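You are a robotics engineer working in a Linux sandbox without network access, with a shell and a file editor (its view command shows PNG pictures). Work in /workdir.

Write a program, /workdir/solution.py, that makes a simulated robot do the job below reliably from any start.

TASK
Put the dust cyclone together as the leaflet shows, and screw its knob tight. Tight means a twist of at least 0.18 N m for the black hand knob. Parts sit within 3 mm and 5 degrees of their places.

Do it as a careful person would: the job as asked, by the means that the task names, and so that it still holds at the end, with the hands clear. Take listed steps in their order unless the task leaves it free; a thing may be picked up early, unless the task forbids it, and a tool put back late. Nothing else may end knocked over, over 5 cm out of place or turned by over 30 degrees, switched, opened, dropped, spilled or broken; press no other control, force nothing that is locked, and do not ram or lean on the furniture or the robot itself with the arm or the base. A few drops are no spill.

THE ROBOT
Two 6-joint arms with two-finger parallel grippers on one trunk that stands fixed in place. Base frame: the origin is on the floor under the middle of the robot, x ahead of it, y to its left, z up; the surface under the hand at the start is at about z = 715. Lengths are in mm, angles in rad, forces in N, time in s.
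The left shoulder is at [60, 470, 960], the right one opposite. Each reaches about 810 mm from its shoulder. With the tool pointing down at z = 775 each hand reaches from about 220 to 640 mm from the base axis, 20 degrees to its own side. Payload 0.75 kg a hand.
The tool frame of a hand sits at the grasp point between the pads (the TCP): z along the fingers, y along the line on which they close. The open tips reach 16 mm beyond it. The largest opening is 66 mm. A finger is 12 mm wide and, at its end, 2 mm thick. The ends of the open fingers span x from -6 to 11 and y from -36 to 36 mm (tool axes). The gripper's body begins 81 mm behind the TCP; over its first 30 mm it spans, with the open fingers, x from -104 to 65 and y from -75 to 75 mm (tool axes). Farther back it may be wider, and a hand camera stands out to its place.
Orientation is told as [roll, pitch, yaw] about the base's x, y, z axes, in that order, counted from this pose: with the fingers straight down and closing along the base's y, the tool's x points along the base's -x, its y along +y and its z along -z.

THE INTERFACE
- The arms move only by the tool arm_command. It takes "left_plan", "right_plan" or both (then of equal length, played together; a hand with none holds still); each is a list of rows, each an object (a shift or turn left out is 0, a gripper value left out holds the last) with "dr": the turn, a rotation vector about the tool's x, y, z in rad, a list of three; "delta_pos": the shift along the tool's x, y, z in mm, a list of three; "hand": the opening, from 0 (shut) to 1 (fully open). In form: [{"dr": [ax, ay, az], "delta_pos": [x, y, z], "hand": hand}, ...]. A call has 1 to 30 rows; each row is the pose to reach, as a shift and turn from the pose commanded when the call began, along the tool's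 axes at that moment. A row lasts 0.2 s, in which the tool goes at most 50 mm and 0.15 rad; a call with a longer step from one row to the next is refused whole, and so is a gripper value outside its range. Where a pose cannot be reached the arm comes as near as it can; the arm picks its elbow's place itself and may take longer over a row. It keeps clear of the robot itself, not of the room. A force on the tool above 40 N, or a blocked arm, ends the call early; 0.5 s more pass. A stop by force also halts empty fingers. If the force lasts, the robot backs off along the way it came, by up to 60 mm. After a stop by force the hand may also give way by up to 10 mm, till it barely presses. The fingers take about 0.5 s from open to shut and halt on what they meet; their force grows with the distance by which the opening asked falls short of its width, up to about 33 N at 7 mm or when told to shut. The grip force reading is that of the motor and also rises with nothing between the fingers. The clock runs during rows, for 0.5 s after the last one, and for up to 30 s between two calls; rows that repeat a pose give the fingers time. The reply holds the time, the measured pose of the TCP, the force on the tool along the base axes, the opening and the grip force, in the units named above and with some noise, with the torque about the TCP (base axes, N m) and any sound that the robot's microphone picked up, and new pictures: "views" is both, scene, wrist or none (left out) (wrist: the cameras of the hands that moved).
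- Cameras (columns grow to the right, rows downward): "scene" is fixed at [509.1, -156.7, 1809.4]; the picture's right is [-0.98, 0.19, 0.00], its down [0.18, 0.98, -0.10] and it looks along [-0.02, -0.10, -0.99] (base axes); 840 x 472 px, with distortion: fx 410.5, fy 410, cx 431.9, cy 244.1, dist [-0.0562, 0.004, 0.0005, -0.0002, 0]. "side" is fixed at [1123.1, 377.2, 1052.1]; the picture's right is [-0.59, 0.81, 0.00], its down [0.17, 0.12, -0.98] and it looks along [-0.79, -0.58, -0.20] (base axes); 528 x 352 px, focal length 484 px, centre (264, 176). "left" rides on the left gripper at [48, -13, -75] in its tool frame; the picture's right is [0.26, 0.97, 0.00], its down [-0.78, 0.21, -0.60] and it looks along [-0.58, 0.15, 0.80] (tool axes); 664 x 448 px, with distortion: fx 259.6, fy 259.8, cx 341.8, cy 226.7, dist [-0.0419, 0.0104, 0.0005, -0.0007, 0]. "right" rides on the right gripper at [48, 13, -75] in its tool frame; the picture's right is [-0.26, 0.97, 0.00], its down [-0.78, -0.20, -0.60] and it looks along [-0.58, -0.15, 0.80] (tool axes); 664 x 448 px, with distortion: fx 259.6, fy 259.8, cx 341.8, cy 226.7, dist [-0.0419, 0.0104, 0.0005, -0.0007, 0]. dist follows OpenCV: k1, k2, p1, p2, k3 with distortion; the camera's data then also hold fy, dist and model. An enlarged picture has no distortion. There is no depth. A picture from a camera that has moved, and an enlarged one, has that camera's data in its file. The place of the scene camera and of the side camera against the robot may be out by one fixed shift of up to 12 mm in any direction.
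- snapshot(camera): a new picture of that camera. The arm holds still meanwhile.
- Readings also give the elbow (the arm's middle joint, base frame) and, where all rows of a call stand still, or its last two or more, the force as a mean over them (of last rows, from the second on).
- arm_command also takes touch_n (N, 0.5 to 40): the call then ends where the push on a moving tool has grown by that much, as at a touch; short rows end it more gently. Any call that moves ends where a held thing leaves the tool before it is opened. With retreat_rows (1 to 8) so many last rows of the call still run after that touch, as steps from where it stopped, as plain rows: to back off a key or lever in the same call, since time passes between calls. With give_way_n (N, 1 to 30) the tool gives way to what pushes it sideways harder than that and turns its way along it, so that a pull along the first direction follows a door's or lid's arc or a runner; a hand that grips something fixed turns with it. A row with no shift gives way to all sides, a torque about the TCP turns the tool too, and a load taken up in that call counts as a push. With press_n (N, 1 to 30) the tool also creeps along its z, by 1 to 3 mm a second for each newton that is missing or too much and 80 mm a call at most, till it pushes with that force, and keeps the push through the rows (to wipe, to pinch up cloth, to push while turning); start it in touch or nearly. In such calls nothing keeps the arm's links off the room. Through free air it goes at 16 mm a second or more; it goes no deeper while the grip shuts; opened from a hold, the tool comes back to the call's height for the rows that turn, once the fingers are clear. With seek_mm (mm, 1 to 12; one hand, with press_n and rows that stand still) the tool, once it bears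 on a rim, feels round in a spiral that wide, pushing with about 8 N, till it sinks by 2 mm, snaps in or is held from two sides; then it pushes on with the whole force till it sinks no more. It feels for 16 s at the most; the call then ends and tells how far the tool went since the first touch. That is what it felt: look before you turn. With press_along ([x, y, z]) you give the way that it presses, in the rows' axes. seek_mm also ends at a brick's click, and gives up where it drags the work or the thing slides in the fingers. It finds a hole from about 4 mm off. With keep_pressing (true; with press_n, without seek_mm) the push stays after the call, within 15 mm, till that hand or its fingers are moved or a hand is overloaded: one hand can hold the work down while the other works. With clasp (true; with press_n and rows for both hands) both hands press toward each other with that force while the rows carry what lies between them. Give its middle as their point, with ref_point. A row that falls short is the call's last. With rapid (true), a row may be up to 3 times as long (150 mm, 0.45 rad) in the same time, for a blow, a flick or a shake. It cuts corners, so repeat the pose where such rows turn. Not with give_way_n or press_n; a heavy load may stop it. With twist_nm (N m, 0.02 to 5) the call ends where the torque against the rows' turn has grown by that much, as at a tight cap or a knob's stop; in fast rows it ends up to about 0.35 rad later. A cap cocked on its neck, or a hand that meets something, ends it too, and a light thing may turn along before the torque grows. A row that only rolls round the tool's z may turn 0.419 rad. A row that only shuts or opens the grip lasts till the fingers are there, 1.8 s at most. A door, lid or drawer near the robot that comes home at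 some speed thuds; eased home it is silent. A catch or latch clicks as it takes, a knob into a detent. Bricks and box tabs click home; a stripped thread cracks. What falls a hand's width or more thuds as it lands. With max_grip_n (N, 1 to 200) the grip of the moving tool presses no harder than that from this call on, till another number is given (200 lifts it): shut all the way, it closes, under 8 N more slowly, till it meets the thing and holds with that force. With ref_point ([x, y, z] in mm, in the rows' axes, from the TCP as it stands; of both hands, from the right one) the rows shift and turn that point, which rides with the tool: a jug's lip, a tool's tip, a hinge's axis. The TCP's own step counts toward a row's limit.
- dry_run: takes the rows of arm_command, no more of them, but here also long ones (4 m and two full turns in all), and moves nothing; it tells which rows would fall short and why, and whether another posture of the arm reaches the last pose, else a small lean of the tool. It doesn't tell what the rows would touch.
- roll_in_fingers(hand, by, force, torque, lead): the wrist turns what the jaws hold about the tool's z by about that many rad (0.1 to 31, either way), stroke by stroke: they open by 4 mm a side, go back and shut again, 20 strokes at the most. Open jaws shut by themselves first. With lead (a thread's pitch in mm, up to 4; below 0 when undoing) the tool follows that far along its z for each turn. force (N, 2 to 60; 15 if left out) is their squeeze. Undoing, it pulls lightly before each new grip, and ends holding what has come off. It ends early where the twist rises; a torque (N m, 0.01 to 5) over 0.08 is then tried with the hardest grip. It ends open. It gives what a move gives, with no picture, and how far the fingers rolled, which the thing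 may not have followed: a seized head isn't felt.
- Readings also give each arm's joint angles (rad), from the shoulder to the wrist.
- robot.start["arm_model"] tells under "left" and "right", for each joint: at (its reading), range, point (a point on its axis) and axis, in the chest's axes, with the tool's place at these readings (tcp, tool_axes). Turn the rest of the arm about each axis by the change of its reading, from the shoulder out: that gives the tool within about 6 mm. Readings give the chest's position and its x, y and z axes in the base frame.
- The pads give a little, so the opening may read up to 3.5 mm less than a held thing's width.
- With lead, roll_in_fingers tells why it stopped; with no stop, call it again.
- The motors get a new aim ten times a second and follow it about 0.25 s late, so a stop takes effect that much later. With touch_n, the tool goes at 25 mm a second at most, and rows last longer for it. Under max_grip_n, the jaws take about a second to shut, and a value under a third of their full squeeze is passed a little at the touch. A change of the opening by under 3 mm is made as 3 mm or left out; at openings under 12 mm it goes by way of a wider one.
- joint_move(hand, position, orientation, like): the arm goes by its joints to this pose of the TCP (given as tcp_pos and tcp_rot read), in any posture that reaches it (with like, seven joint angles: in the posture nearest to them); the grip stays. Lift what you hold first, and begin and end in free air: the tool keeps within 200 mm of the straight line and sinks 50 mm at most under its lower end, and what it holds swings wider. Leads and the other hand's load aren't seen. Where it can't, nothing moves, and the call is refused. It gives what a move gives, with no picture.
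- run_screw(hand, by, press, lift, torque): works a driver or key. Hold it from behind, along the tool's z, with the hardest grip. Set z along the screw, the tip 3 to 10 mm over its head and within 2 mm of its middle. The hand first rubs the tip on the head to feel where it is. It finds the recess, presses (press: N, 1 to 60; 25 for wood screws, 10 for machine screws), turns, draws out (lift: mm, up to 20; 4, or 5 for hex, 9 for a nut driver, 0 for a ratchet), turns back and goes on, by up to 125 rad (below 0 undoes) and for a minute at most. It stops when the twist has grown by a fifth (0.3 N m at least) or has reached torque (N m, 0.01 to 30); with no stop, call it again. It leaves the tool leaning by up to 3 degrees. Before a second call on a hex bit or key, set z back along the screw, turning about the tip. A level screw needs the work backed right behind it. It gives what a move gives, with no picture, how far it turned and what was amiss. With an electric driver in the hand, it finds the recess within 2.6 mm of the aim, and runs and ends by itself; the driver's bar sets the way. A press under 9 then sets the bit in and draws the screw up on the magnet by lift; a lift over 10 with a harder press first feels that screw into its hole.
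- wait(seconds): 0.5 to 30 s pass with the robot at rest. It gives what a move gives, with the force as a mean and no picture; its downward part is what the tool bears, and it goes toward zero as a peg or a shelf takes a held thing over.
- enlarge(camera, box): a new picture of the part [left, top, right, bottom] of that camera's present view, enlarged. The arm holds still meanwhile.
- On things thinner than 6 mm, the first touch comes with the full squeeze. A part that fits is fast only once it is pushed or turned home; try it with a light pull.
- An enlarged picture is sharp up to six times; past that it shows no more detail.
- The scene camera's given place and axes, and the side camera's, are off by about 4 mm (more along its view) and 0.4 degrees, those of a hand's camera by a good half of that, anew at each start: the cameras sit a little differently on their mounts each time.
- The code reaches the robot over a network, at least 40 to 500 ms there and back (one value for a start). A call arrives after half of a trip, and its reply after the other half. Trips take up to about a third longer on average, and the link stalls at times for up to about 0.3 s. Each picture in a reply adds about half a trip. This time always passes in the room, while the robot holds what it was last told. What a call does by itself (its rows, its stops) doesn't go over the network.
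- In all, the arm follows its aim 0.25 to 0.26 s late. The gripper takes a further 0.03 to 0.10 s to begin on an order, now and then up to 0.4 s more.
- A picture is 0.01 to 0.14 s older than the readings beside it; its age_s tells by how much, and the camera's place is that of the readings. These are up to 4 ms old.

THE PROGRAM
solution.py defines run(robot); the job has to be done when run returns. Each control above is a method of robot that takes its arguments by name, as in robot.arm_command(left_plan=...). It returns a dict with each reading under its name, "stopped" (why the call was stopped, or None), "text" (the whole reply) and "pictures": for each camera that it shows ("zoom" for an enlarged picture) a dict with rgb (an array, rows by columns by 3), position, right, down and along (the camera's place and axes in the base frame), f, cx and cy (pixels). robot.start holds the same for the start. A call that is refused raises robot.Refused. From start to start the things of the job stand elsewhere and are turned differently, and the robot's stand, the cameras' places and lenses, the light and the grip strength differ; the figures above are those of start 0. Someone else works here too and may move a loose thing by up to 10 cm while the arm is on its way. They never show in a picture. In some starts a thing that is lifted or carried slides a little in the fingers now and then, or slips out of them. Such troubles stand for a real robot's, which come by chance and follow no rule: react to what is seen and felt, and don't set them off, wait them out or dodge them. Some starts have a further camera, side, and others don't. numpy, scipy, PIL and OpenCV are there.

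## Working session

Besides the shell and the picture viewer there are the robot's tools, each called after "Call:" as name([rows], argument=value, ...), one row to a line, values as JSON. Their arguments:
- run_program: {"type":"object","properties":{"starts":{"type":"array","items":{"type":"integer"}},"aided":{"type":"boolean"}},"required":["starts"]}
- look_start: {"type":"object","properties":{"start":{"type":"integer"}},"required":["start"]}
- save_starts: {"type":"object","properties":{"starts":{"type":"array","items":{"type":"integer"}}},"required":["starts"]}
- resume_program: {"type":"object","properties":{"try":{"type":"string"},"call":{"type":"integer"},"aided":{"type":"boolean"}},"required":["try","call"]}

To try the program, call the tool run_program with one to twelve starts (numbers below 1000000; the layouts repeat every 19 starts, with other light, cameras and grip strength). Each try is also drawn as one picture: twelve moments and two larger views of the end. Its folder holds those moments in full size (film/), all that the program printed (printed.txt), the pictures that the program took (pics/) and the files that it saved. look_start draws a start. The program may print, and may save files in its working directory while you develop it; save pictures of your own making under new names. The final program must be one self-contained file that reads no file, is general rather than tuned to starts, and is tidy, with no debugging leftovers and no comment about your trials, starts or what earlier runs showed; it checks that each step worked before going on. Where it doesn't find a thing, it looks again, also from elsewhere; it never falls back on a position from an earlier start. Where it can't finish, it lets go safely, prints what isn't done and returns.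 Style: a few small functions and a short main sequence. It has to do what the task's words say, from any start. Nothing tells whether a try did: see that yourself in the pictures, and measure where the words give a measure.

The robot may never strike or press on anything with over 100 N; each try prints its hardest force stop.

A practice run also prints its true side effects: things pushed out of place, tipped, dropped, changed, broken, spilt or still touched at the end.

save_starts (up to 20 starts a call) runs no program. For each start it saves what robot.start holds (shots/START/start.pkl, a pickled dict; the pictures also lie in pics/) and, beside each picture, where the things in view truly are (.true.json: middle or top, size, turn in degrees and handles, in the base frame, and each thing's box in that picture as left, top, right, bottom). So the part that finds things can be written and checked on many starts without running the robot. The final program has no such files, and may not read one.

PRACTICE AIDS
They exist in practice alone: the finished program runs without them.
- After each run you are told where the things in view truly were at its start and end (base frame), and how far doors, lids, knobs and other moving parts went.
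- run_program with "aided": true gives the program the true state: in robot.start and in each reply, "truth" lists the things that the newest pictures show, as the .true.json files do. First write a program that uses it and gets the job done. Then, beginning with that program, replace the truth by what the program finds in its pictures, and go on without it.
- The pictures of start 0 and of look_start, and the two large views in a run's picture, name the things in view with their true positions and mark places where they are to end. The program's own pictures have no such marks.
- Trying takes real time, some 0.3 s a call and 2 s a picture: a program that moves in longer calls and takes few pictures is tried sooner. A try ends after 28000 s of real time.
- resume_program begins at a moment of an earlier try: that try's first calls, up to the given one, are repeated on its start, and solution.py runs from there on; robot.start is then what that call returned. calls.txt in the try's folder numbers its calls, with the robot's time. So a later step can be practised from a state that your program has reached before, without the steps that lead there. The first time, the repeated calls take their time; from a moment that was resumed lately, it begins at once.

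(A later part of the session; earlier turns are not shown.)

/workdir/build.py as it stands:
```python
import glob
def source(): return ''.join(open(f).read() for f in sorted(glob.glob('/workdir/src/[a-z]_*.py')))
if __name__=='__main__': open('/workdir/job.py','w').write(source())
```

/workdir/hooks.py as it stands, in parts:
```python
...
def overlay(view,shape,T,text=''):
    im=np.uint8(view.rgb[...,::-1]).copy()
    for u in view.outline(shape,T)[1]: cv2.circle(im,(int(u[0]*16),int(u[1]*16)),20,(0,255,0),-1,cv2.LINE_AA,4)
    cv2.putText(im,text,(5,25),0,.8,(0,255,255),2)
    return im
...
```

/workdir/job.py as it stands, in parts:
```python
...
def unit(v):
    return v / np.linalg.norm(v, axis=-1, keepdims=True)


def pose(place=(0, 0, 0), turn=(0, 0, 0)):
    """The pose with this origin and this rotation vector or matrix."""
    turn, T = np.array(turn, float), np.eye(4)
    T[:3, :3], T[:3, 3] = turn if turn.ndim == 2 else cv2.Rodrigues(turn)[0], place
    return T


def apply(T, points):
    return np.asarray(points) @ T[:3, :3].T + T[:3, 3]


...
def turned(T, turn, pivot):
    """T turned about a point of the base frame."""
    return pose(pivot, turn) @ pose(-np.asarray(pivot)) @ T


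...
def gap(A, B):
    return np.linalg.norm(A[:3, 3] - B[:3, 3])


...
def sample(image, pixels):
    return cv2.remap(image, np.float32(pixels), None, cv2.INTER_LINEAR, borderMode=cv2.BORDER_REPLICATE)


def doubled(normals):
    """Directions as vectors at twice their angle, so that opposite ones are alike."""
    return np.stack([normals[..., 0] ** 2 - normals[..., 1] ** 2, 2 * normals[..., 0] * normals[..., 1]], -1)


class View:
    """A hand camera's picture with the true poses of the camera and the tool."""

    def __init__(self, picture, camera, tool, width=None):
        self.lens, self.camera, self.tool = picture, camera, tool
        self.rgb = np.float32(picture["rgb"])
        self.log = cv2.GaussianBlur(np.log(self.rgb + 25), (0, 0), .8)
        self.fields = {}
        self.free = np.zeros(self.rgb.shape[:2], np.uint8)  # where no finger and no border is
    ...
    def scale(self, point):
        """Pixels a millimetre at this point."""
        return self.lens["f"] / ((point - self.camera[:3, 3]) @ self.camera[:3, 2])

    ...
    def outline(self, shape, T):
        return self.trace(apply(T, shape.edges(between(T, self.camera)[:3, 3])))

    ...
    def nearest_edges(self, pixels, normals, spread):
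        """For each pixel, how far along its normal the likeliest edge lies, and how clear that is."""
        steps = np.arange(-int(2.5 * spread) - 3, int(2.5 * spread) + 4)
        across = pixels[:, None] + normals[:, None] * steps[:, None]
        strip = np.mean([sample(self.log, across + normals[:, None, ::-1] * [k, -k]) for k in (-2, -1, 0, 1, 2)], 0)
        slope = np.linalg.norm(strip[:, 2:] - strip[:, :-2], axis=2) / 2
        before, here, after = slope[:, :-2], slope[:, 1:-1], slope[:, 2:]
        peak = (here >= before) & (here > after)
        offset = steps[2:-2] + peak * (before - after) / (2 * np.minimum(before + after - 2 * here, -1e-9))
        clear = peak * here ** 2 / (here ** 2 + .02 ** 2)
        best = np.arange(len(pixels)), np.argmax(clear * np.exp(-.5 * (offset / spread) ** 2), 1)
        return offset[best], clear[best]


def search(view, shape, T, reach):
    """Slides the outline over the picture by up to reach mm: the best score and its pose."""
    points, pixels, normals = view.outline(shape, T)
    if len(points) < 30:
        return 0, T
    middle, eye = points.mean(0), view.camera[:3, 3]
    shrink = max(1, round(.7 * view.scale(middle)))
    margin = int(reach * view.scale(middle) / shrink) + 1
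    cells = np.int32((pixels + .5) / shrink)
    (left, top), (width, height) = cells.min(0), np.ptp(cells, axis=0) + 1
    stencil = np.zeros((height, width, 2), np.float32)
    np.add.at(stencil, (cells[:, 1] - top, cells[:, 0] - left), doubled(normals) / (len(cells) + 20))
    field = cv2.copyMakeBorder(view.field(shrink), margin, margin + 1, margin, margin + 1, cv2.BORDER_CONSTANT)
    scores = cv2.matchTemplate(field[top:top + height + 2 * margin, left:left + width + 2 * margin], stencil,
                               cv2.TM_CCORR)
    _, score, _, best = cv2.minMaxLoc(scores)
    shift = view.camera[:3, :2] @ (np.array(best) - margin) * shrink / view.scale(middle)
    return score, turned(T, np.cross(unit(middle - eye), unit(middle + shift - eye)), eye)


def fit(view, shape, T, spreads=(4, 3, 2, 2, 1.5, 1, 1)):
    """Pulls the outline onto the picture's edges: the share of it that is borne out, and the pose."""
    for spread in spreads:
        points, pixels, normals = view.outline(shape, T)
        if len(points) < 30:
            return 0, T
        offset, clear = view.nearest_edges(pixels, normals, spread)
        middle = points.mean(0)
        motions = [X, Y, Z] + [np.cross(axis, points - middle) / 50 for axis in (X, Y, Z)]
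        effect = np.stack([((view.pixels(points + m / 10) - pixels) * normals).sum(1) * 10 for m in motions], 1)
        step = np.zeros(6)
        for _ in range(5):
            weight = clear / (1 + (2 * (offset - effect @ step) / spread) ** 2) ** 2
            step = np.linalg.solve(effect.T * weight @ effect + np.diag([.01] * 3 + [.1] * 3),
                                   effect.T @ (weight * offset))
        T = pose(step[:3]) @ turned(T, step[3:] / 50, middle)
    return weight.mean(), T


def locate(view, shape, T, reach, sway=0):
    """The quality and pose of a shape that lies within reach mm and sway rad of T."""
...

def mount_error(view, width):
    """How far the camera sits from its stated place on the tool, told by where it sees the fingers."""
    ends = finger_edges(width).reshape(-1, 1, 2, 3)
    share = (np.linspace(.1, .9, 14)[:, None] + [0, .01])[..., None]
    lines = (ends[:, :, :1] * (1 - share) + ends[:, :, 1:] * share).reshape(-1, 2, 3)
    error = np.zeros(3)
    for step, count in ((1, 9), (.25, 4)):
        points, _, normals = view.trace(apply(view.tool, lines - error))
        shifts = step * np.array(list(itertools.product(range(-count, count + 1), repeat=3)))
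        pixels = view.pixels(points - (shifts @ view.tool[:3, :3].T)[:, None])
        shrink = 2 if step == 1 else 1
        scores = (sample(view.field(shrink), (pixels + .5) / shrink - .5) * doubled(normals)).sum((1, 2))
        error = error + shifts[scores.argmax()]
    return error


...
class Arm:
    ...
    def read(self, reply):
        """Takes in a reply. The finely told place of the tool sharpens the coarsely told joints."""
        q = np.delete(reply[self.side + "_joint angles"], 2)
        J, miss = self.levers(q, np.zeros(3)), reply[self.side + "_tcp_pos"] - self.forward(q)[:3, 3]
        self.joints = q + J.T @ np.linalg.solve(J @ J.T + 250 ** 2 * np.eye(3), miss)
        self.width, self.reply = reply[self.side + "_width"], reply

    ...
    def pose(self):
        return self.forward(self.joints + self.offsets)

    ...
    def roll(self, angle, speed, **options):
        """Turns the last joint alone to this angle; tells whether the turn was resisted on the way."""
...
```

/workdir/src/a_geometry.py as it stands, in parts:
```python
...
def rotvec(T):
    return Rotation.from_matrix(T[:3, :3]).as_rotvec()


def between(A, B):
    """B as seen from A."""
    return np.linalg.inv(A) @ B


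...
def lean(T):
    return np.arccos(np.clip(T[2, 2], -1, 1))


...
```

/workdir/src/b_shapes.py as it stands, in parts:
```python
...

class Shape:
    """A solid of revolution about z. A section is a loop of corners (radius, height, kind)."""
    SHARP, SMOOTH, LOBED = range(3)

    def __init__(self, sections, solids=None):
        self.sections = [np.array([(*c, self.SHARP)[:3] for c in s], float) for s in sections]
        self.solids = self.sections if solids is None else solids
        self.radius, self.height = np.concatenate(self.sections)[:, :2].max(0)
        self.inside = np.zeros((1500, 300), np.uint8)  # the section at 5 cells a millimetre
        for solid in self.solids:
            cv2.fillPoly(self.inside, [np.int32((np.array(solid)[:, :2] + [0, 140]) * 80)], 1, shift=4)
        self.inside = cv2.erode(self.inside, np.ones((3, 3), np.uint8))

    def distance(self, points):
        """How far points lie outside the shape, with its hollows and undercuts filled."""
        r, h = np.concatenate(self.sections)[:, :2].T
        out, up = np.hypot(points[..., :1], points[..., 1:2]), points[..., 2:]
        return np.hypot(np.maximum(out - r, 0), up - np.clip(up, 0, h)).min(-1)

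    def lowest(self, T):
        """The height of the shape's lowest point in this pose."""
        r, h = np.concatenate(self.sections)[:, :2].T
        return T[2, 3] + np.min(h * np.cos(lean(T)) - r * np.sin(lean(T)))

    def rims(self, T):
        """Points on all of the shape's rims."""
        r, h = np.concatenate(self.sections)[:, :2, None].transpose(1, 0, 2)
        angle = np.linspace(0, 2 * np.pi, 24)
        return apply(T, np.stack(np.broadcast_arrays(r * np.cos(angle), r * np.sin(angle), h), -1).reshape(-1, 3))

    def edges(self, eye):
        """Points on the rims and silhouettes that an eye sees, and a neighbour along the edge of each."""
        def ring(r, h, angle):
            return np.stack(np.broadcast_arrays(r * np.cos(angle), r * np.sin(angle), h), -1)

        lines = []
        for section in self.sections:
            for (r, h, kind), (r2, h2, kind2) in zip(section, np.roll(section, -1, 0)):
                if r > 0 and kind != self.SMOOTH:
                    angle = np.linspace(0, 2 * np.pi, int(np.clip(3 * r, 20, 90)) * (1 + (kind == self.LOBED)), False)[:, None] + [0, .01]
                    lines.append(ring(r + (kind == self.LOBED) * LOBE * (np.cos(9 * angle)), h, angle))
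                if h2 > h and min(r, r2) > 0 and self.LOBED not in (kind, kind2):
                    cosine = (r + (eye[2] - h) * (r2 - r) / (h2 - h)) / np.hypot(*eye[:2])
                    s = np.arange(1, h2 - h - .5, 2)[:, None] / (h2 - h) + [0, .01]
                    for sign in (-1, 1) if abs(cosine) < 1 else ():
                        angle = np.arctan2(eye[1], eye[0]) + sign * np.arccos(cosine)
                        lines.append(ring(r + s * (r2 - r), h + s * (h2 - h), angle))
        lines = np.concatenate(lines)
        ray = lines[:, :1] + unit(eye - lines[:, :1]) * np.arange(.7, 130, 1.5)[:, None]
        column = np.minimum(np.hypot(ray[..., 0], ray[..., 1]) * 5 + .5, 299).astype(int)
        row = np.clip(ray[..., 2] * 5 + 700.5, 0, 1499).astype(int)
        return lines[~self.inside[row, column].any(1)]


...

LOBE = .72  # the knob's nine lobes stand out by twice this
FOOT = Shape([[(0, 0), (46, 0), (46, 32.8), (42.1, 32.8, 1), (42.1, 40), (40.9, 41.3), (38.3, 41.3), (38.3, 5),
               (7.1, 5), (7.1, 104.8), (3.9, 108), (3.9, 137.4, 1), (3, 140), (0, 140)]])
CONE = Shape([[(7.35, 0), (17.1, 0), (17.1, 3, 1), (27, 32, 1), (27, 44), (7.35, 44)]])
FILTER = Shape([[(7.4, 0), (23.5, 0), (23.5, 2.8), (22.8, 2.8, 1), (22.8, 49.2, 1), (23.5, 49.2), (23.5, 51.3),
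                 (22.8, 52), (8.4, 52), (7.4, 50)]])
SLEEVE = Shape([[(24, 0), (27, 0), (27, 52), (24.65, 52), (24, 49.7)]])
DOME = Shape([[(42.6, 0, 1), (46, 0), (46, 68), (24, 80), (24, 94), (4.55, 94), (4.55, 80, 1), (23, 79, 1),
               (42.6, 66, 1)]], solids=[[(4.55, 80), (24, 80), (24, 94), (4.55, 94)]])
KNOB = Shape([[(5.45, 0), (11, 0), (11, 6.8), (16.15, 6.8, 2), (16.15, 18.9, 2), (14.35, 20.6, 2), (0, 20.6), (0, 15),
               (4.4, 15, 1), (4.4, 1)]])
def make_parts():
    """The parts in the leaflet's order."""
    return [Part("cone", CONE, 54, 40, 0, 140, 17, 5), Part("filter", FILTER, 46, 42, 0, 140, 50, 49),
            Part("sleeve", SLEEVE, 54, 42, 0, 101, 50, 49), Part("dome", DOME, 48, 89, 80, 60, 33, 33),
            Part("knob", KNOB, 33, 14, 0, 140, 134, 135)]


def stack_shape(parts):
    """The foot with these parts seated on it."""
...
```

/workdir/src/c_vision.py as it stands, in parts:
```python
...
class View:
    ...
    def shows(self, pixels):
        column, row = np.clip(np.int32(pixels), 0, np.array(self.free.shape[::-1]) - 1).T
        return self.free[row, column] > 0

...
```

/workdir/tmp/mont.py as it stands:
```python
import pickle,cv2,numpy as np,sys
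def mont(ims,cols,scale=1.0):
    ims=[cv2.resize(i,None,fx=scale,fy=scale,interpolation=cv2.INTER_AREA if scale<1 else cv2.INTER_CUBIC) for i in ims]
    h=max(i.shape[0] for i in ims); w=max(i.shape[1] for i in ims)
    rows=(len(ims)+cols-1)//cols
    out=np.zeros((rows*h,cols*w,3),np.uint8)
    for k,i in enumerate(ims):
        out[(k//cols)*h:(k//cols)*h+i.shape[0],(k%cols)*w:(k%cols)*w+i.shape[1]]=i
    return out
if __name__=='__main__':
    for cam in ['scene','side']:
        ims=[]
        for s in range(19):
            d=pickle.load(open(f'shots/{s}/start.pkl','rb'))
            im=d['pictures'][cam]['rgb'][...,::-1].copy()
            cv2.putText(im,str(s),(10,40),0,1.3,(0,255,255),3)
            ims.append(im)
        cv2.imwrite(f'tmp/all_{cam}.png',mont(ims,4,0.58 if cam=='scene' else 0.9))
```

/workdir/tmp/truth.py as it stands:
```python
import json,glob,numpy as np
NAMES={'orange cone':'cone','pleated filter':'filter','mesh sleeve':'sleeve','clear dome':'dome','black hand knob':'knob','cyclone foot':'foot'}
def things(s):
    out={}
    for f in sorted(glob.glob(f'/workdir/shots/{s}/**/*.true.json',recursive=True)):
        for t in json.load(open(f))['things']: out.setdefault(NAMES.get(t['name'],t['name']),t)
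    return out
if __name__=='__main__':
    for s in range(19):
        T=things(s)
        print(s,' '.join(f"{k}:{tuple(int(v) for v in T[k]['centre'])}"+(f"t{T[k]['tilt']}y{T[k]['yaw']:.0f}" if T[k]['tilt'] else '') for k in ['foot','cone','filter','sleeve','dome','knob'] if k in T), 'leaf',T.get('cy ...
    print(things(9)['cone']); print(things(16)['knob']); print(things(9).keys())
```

View /workdir/tmp/a.png

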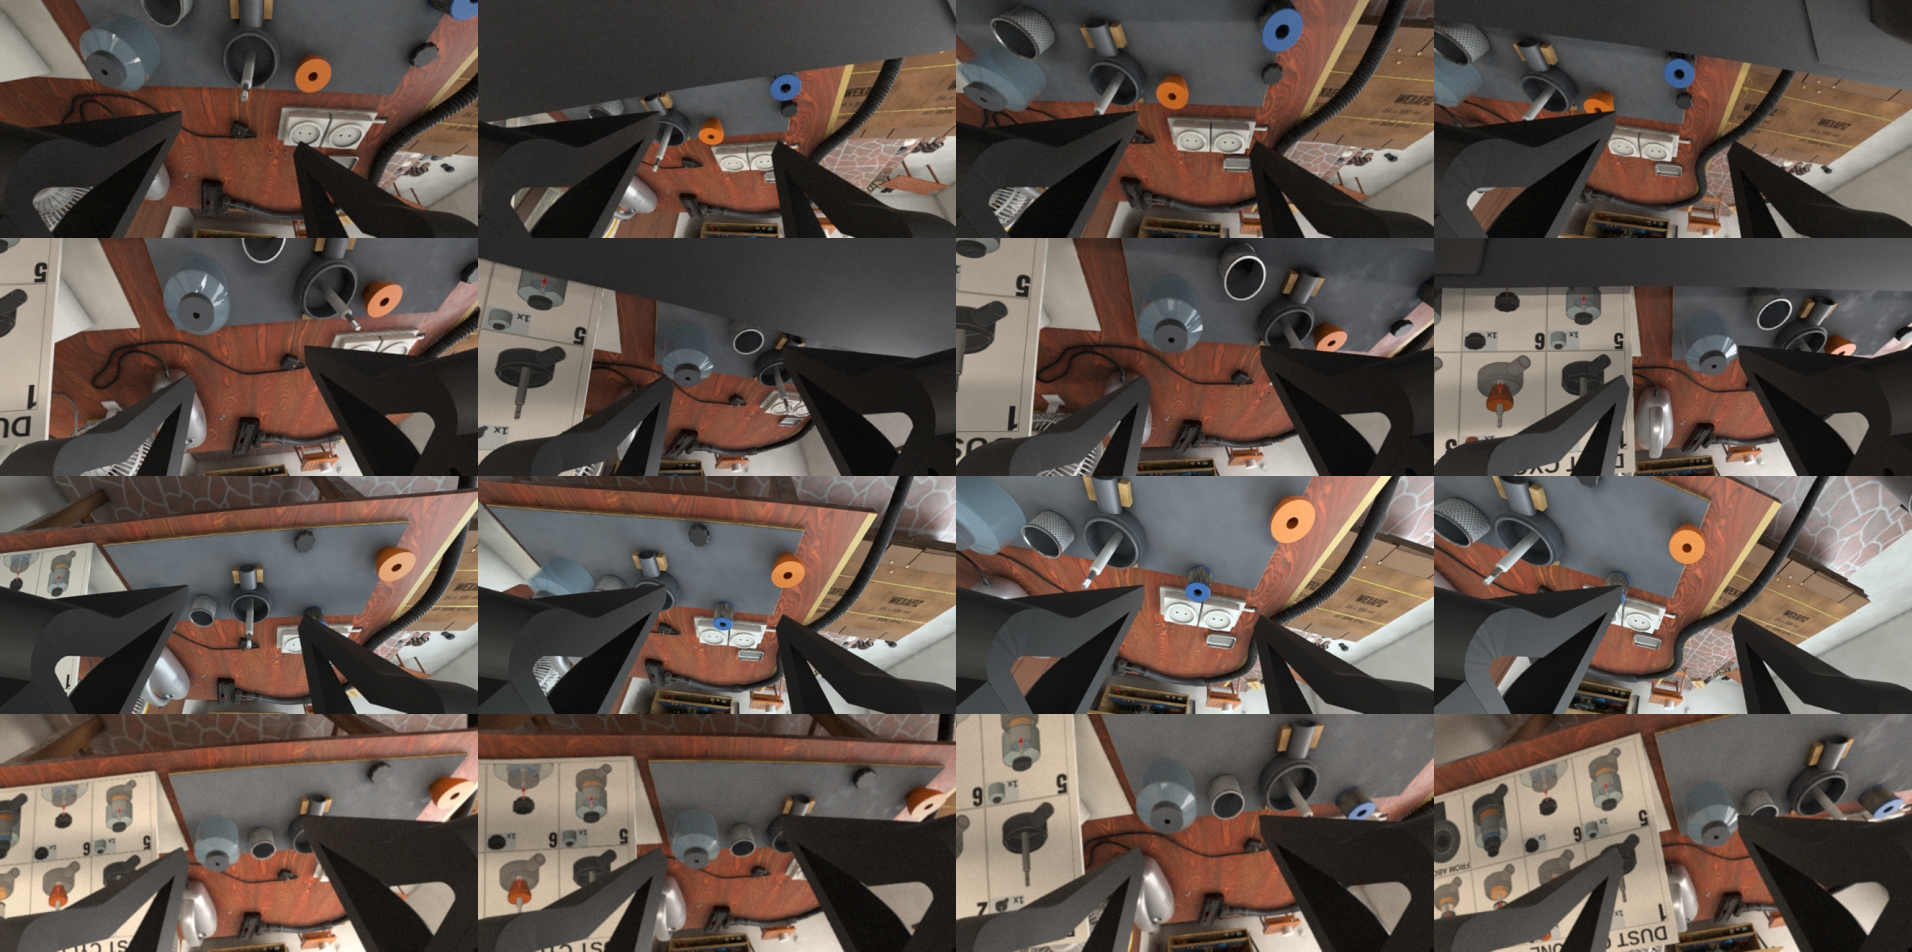

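```bash
cd /workdir; cp -r src src_old1; cp job.py job_old1.py; python3 - <<'EOF'
def sub(path,a,b):
    s=open(path).read(); assert s.count(a)==1,(path,a,s.count(a)); open(path,'w').write(s.replace(a,b))
s=open('src/b_shapes.py').read()
a=s.index('    def rims(self, T):'); b=s.index('        ray = lines[:, :1]')
s=s[:a]+'''    def rims(self, T):
        """Points on all of the shape's rims."""
        return apply(T, np.concatenate([ring(*corner, ROUND[::8]) for corner in np.concatenate(self.sections)]))

    def edges(self, eye):
        """Points on the rims and silhouettes that an eye sees, and a neighbour along the edge of each."""
        lines = [self.rim_lines]
        for low, rise, normals in self.walls:
            facing = (normals * (eye - low)).sum(1) > 0
            share = (np.arange(1, rise[0, 2] - .5, 2)[:, None] / rise[0, 2] + [0, .01])[..., None]
            lines += [low[k] + share * rise[k] for k in np.flatnonzero(facing != np.roll(facing, 1))]
        lines = np.concatenate(lines)
'''+s[b:]
s=s.replace('''        self.inside = cv2.erode(self.inside, np.ones((3, 3), np.uint8))
''','''        self.inside = cv2.erode(self.inside, np.ones((3, 3), np.uint8))
        rims, self.walls = [], []
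        for section in self.sections:
            for (r, h, kind), above in zip(section, np.roll(section, -1, 0)):
                if r > 0 and kind != SMOOTH:
                    count = int(np.clip(3 * r, 20, 90)) * (2 if kind == LOBED else 1)
                    rims.append(ring(r, h, kind, np.linspace(0, 2 * np.pi, count, False)[:, None] + [0, .01]))
                if above[1] > h + 1.5 and min(r, above[0]) > 0:
                    low = ring(r, h, kind, ROUND)
                    rise = ring(*above, ROUND) - low
                    self.walls.append((low, rise, np.cross(low - ring(r, h, kind, ROUND - .035), rise)))
        self.rim_lines = np.concatenate(rims)
''')
s=s.replace('''class Shape:
    """A solid of revolution about z. A section is a loop of corners (radius, height, kind)."""
    SHARP, SMOOTH, LOBED = range(3)
''','''SHARP, SMOOTH, LOBED = range(3)  # kinds of corner in a section: only the smooth one shows no rim
ROUND = np.radians(np.arange(0, 360, 2))


def ring(radius, height, kind, angles):
    radius = radius + (.72 * np.cos(9 * angles) if kind == LOBED else 0)
    return np.stack(np.broadcast_arrays(radius * np.cos(angles), radius * np.sin(angles), height), -1)


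class Shape:
    """A solid of revolution about z. A section is a loop of corners (radius, height, kind)."""
''').replace('self.SHARP','SHARP').replace("LOBE = .72  # the knob's nine lobes stand out by twice this\n",'')
open('src/b_shapes.py','w').write(s)

s=open('src/c_vision.py').read()
a=s.index('def search('); b=s.index('def mount_error')
s=s[:a]+'''def search(view, shape, T, reach):
    """Slides the outline over the picture by up to reach mm: the best score and its pose, at the same height."""
    points, pixels, normals = view.outline(shape, T)
    if len(points) < 30:
        return 0, T
    middle, eye = points.mean(0), view.camera[:3, 3]
    shrink = max(1, round(.7 * view.scale(middle)))
    margin = int(reach * view.scale(middle) / shrink) + 1
    cells = np.int32((pixels + .5) / shrink)
    (left, top), (width, height) = cells.min(0), np.ptp(cells, axis=0) + 1
    stencil = np.zeros((height, width, 2), np.float32)
    np.add.at(stencil, (cells[:, 1] - top, cells[:, 0] - left), doubled(normals) / (len(cells) + 20))
    field = cv2.copyMakeBorder(view.field(shrink), margin, margin + 1, margin, margin + 1, cv2.BORDER_CONSTANT)
    scores = cv2.matchTemplate(field[top:top + height + 2 * margin, left:left + width + 2 * margin], stencil,
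                               cv2.TM_CCORR)
    _, score, _, best = cv2.minMaxLoc(scores)
    ray = middle - eye + view.camera[:3, :2] @ (np.array(best) - margin) * shrink / view.scale(middle)
    return score, pose(eye - middle + ray * (middle - eye)[2] / ray[2]) @ T


def fit(view, shape, T, upright=False):
    """Pulls the outline onto the picture's edges: the share of it that is borne out, and the pose."""
    for spread in SPREADS:
        points, pixels, normals = view.outline(shape, T)
        if len(points) < 30:
            return 0, T
        offset, clear = view.nearest_edges(pixels, normals, spread)
        middle = points.mean(0)
        motions = [X, Y, Z] + [np.cross(axis, points - middle) / 50 for axis in (X, Y, Z)]
        effect = np.stack([((view.pixels(points + m / 10) - pixels) * normals).sum(1) * 10 for m in motions], 1)
        damping, step = np.diag([.01] * 3 + [1e9 if upright else .1] * 2 + [.1]), np.zeros(6)
        for _ in range(5):
            weight = clear / (1 + (2 * (offset - effect @ step) / spread) ** 2) ** 2
            step = np.linalg.solve(effect.T * weight @ effect + damping, effect.T @ (weight * offset))
        T = pose(step[:3]) @ turned(T, step[3:] / 50, middle)
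    return np.mean(clear / (1 + ((offset - effect @ step) / TOL) ** 4)), T


SPREADS, TOL = (5, 4, 3, 2, 2, 1.5, 1.5), 1.0


def locate(view, shape, T, reach, sway=0, upright=False):
    """The quality and pose of a shape that lies within reach mm and sway rad of T."""
    middle = apply(T, shape.height / 2 * Z)
    ray = unit(middle - view.camera[:3, 3])
    sways = np.linspace(-sway, sway, 2 * int(np.ceil(sway * shape.height / 5)) + 1)
    depths = np.linspace(-1, 1, 2 * int(np.ceil(min(reach, 12) / 4)) + 1) * min(reach, 12)
    spins = np.radians(np.arange(0, 40, 8)) if shape is KNOB else [0]
    guesses = [pose(ray * depth) @ turned(T, T[:3, :2] @ (a, b), middle) @ pose(turn=spin * Z)
               for a, b, depth, spin in itertools.product(sways, sways, depths, spins)]
    found = sorted((search(view, shape, guess, reach) for guess in guesses), key=lambda f: -f[0])
    found = sorted((search(view, shape, guess, 3) for _, guess in found[:12]), key=lambda f: -f[0])
    return max((fit(view, shape, guess, upright) for _, guess in found[:5]), key=lambda f: f[0])


'''+s[b:]
a=s.index('        steps = np.arange(-int(2.5'); b=s.index('        before, here, after')
s=s[:a]+'''        steps = np.arange(-int(2.5 * spread) - 3, int(2.5 * spread) + 4)
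        across = pixels[:, None] + normals[:, None] * steps[:, None]
        strips = np.array([sample(self.log, across + normals[:, None, ::-1] * [k, -k]) for k in (-3, -1, 1, 3)])
        slopes = (strips[:, :, 2:] - strips[:, :, :-2]) / 2
        slope = np.linalg.norm(slopes.mean(0), axis=2)
        unevenness = slopes.var(0).sum(2)[:, 1:-1]
'''+s[b:]
s=s.replace("clear = peak * here ** 2 / (here ** 2 + .02 ** 2)","clear = peak * here ** 2 / (here ** 2 + UNEVEN * unevenness + FLOOR ** 2)")
s=s.replace("class View:","UNEVEN, FLOOR = 3, .015\n\n\ndef reduced(picture, factor):\n    rgb = cv2.resize(np.float32(picture[\"rgb\"]), None, fx=factor, fy=factor, interpolation=cv2.INTER_AREA)\n    return dict(picture, rgb=rgb, f=picture[\"f\"] * factor, **{c: (picture[c] + .5) * factor - .5 for c in (\"cx\", \"cy\")})\n\n\nclass View:")
open('src/c_vision.py','w').write(s)
EOF
python3 build.py; cat > tmp/bench.py <<'EOF'
import sys,pickle,glob,time; sys.path.insert(0,'/workdir')
import job; from job import *
np.set_printoptions(suppress=True,precision=2,linewidth=200)
SH=dict(foot=FOOT,cone=CONE,filter=FILTER,sleeve=SLEEVE,dome=DOME,knob=KNOB)
STK={len(stack_shape(make_parts()[:k]).sections):stack_shape(make_parts()[:k]) for k in range(6)}
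def load(pats):
    out=[]
    for p in pats:
        for f in sorted(glob.glob(f'/workdir/runs/{p}/log.pkl')):
            prev=None
            for L in pickle.load(open(f,'rb')):
                L['run']=f.split('/')[-2]; L['seated']=prev is not None and prev['name']=='stack' and L['name'] in SH and np.allclose(prev['camera'],L['camera']); prev=L; out.append(L)
    return out
def view(L,maxscale,T=None,h=25):
    T=L['T'] if T is None else T
    d=(apply(T,h*Z)-L['camera'][:3,3])@L['camera'][:3,2]
    k=min(1,maxscale*d/L['lens']['f'])
    return View(reduced(L['lens'],k) if 'dist' not in L['lens'] else L['lens'],L['camera'],L['tool'],L['width'] if L.get('width') else 33)
if __name__=='__main__':
  D=load(['020_*','019_*','018_*'])
  rng=np.random.default_rng(0)
  for ms,un,fl,tol in eval(sys.argv[1]):
    job.UNEVEN,job.FLOOR,job.TOL=un,fl,tol; print('==',ms,un,fl,tol); rng=np.random.default_rng(0)
    for n,S in SH.items():
        Ls=[L for L in D if L['name']==n and L['q']>.33 and not L['seated']][::2][:14]
        t,f,c,e=[],[],[],[]
        for L in Ls:
            v=view(L,ms,h=S.height/2); q,T=fit(v,S,L['T']); t.append(q); e.append(gap(T,L['T']))
            for _ in range(4):
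                q2,T2=fit(v,S,pose(unit(rng.normal(size=3))*1.5)@T); c.append(gap(T2,T)<.5)
            for _ in range(4):
                q2,T2=fit(v,S,search(v,S,pose(unit(rng.normal(size=3)*[1,1,.2])*16)@T,5)[1])
                if gap(T2,T)>4: f.append(q2)
            for m,S2 in SH.items():
                if m!=n and {m,n} in({'cone','filter'},{'filter','sleeve'},{'cone','sleeve'},{'dome','foot'}): f.append(locate(v,S2,T,5)[0])
        print(f'{n:7s} true min {min(t):.2f} med {np.median(t):.2f} | false max {max(f):.2f} med {np.median(f):.2f} | conv {np.mean(c):.2f} moved {np.mean(e):.2f}')
EOF
time python3 tmp/bench.py "[(10,0,.02,.7),(4,0,.02,.7),(4,3,.015,1),(3,3,.015,.8),(3,3,.01,.8),(2.5,6,.01,.7)]"
```

```text
== 10 0 0.02 0.7
foot    true min 0.65 med 0.69 | false max 0.37 med 0.24 | conv 1.00 moved 0.10
cone    true min 0.65 med 0.90 | false max 0.35 med 0.18 | conv 0.82 moved 0.03
filter  true min 0.58 med 0.74 | false max 0.73 med 0.16 | conv 0.50 moved 0.08
sleeve  true min 0.54 med 0.58 | false max 0.81 med 0.20 | conv 0.57 moved 0.07
dome    true min 0.64 med 0.70 | false max 0.20 med 0.12 | conv 1.00 moved 0.10
knob    true min 0.52 med 0.60 | false max 0.23 med 0.13 | conv 0.57 moved 0.09
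== 4 0 0.02 0.7
foot    true min 0.63 med 0.71 | false max 0.37 med 0.24 | conv 1.00 moved 0.10
cone    true min 0.67 med 0.91 | false max 0.39 med 0.18 | conv 0.96 moved 0.04
filter  true min 0.58 med 0.75 | false max 0.73 med 0.17 | conv 0.69 moved 0.11
sleeve  true min 0.56 med 0.66 | false max 0.81 med 0.22 | conv 0.71 moved 0.13
dome    true min 0.64 med 0.70 | false max 0.20 med 0.12 | conv 1.00 moved 0.10
knob    true min 0.62 med 0.65 | false max 0.30 med 0.16 | conv 0.93 moved 0.14
== 4 3 0.015 1
foot    true min 0.70 med 0.73 | false max 0.46 med 0.27 | conv 1.00 moved 0.09
cone    true min 0.69 med 0.90 | false max 0.41 med 0.20 | conv 1.00 moved 0.04
filter  true min 0.62 med 0.77 | false max 0.72 med 0.18 | conv 0.90 moved 0.11
sleeve  true min 0.61 med 0.72 | false max 0.83 med 0.22 | conv 0.79 moved 0.12
dome    true min 0.69 med 0.74 | false max 0.22 med 0.15 | conv 1.00 moved 0.11
knob    true min 0.65 med 0.68 | false max 0.32 med 0.18 | conv 0.89 moved 0.13
== 3 3 0.015 0.8
foot    true min 0.65 med 0.69 | false max 0.40 med 0.23 | conv 1.00 moved 0.11
cone    true min 0.66 med 0.89 | false max 0.42 med 0.20 | conv 1.00 moved 0.08
filter  true min 0.61 med 0.76 | false max 0.73 med 0.17 | conv 0.94 moved 0.20
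sleeve  true min 0.59 med 0.70 | false max 0.80 med 0.22 | conv 0.86 moved 0.21
dome    true min 0.67 med 0.71 | false max 0.21 med 0.14 | conv 1.00 moved 0.12
knob    true min 0.62 med 0.64 | false max 0.36 med 0.18 | conv 0.93 moved 0.26
== 3 3 0.01 0.8
foot    true min 0.65 med 0.69 | false max 0.40 med 0.25 | conv 0.98 moved 0.11
cone    true min 0.68 med 0.90 | false max 0.44 med 0.22 | conv 1.00 moved 0.08
filter  true min 0.62 med 0.77 | false max 0.74 med 0.19 | conv 0.94 moved 0.20
sleeve  true min 0.60 med 0.71 | false max 0.81 med 0.22 | conv 0.86 moved 0.21
dome    true min 0.70 med 0.73 | false max 0.24 med 0.17 | conv 1.00 moved 0.12
knob    true min 0.63 med 0.65 | false max 0.33 med 0.21 | conv 0.93 moved 0.26
== 2.5 6 0.01 0.7
foot    true min 0.60 med 0.64 | false max 0.36 med 0.21 | conv 1.00 moved 0.15
cone    true min 0.63 med 0.84 | false max 0.46 med 0.21 | conv 1.00 moved 0.13
filter  true min 0.53 med 0.71 | false max 0.67 med 0.16 | conv 0.98 moved 0.25
sleeve  true min 0.56 med 0.68 | false max 0.72 med 0.20 | conv 0.89 moved 0.22
dome    true min 0.65 med 0.69 | false max 0.21 med 0.15 | conv 1.00 moved 0.13
knob    true min 0.56 med 0.57 | false max 0.38 med 0.19 | conv 1.00 moved 0.30
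real	3m9.602s
user	3m0.773s
sys	0m1.087s
```

```bash
cd /workdir; sed -i 's/^SPREADS, TOL = .*/SPREADS, TOL = (5, 4, 3, 2, 2, 1.5, 1.5), .9/' src/c_vision.py; cat >> src/c_vision.py <<'EOF'


def candidates(view, shape, turns, area, level):
    """The likeliest poses of a shape that rests, turned in one of these ways, on a level within an area."""
    found = []
    for x, y, turn in itertools.product(*(np.arange(low + 25, high + 25, 50) for low, high in area), turns):
        T = pose((x, y, 0), turn) @ pose(-shape.height / 2 * Z)
        T = pose((level - shape.lowest(T)) * Z) @ T
        if view.shows(view.pixels(shape.rims(T)[::7])).mean() > .5:
            found.append(search(view, shape, T, 30))
    found = sorted(found, key=lambda f: -f[0])[:30]
    best = []
    for score, T in sorted((search(view, shape, T, 10) for _, T in found), key=lambda f: -f[0]):
        if all(gap(T, other) > 20 for _, other in best):
            best.append((score, T))
    return best[:4]
EOF
python3 build.py; cat > tmp/b2.py <<'EOF'
from bench import *
import hooks
from mont import mont
from truth import things
D=load(['020_*'])
L=[L for L in D if L['run']=='020_start10' and L['n']==57 and L['name']=='knob'][0]
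v=view(L,4,h=10)
for sw in (0,.25):
    t0=time.time(); q,T=locate(v,KNOB,L['T0'],6,sw); print('knob',q,between(L['T0'],T)[:3,3],rotvec(between(L['T0'],T)),time.time()-t0)
ims=[hooks.overlay(v,KNOB,T)]
for L in D:
    if L['name']=='stack':
        v=view(L,4,h=100); S=STK[L['sections']]; q,T=locate(v,S,L['T0'],6,0,True); p=make_parts()[L['sections']-2]
        q2,T2=locate(v,p.shape,T@pose(p.seat*Z),3)
        print(L['run'],L['n'],p.name,f'{q:.2f}',T[:3,3]-L['T0'][:3,3],'old',apply(L['T'],120*Z)-apply(T,120*Z),f'| {q2:.2f}',between(T,T2)[:3,3]-p.seat*Z,np.degrees(lean(T2)).round(1))
        if L['run']=='020_start7' and L['n']>30 or L['run']=='020_start10' and L['n']>38: ims.append(hooks.overlay(v,S,T,f'{q:.2f}'))
cv2.imwrite('/workdir/tmp/a.png',mont(ims,4,.75))
EOF
cd tmp; python3 b2.py
```

```text
knob 0.6934900097301319 [-1.1 -1.8  0.9] [-0.   0.   0.7] 0.1699533462524414
knob 0.6824343736915327 [-1.1 -1.9  0.9] [-0. -0.  0.] 1.515822172164917
020_start10 17 cone 0.61 [0.  2.1 0.1] old [ 0.3 -0.4 -0.5] | 0.71 [-0.2  0.2  1. ] 0.2
020_start10 19 cone 0.64 [-0.1  0.1  0.4] old [ 0.1  0.  -0.5] | 0.75 [-0.3  0.   1.1] 0.3
020_start10 27 filter 0.50 [-0.1  0.7  0.1] old [ 0.1  0.2 -0.1] | 0.68 [ 0.2  0.1 -0.1] 0.1
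020_start10 29 filter 0.47 [-0.8  0.9 -0.2] old [ 0.4 -0.6 -0.7] | 0.63 [-0.1  0.5 -0.8] 0.5
020_start10 39 sleeve 0.41 [-1.   1.   0.8] old [ 1.1  0.2 -1.6] | 0.68 [ 0.4  1.4 -0.5] 0.6
020_start10 41 sleeve 0.41 [-1.   0.8  0.7] old [0.6 0.6 0.2] | 0.69 [ 0.1  1.7 -0.2] 0.6
020_start10 51 dome 0.38 [-0.1  0.4  0.1] old [ 0.2 -0.1 -0. ] | 0.74 [-0.3  0.2 -0.1] 0.4
020_start10 53 dome 0.39 [0.9 2.  0.1] old [ 0.1 -0.2 -0.2] | 0.68 [ 0.  0. -0.] 0.1
020_start17 18 cone 0.66 [-0.1 -0.2 -0.1] old [-0.2  0.1  0. ] | 0.75 [-0.4  0.6  1.5] 0.5
020_start17 20 cone 0.71 [ 0.1 -0.5  0.1] old [ 0.   0.1 -0.2] | 0.73 [-0.5  0.7  1.3] 0.8
020_start5 16 cone 0.66 [0.7 0.  0.1] old [ 0.1  0.  -0.3] | 0.73 [-0.5  0.   1.4] 0.6
020_start5 18 cone 0.64 [0.2 0.5 0.2] old [-0.5 -0.1 -0.1] | 0.74 [-0.3  0.5  1.3] 1.2
020_start5 27 filter 0.50 [ 0.7 -0.5 -0. ] old [-0.6 -0.3 -1.1] | 0.56 [-0.6  0.7 -1.1] 1.1
020_start5 29 filter 0.54 [ 0.2 -1.9  0.1] old [ 0.5  0.3 -0. ] | 0.59 [ 0.3  0.5 -0.6] 0.9
020_start6 16 cone 0.62 [-0.5  1.  -0. ] old [-0.1  0.1  0.1] | 0.76 [-0.7  0.7  1.3] 0.5
020_start6 18 cone 0.66 [-0.5  1.1  1.2] old [ 0.5 -0.2 -1.2] | 0.75 [-0.8  0.4  0.6] 0.9
020_start6 26 filter 0.50 [ 0.3  0.2 -0.1] old [-0.7  1.   0.7] | 0.66 [ 0.1 -0.1 -0.3] 0.1
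020_start6 28 filter 0.52 [0.2 0.9 0.1] old [ 0.1 -0.1  0.1] | 0.69 [ 0.1 -0.1  0.2] 0.1
020_start7 16 cone 0.69 [ 0.2 -0.3  0.1] old [ 0.1  0.  -0.2] | 0.73 [-0.9  0.1  1.8] 0.8
020_start7 18 cone 0.68 [ 0.  -0.4  0.2] old [ 0.1  0.  -0.1] | 0.77 [-0.8 -0.   1.9] 0.7
020_start7 26 filter 0.51 [-1.2  2.3  0.4] old [ 0.5 -0.4 -0.6] | 0.61 [ 0.3 -0.  -0.5] 0.2
020_start7 28 filter 0.56 [-3.6  1.8  0.3] old [ 0.4 -0.  -0.6] | 0.56 [ 1.4  0.5 -0.4] 1.4
020_start7 37 sleeve 0.48 [-3.9  2.4 -1.7] old [ 0.8 -0.4  0.7] | 0.75 [-0.4  0.7  2.7] 0.6
020_start7 39 sleeve 0.45 [-2.8  3.1  0.7] old [ 2.5  1.5 -4.4] | 0.65 [-0. -0.  0.] 0.0
```

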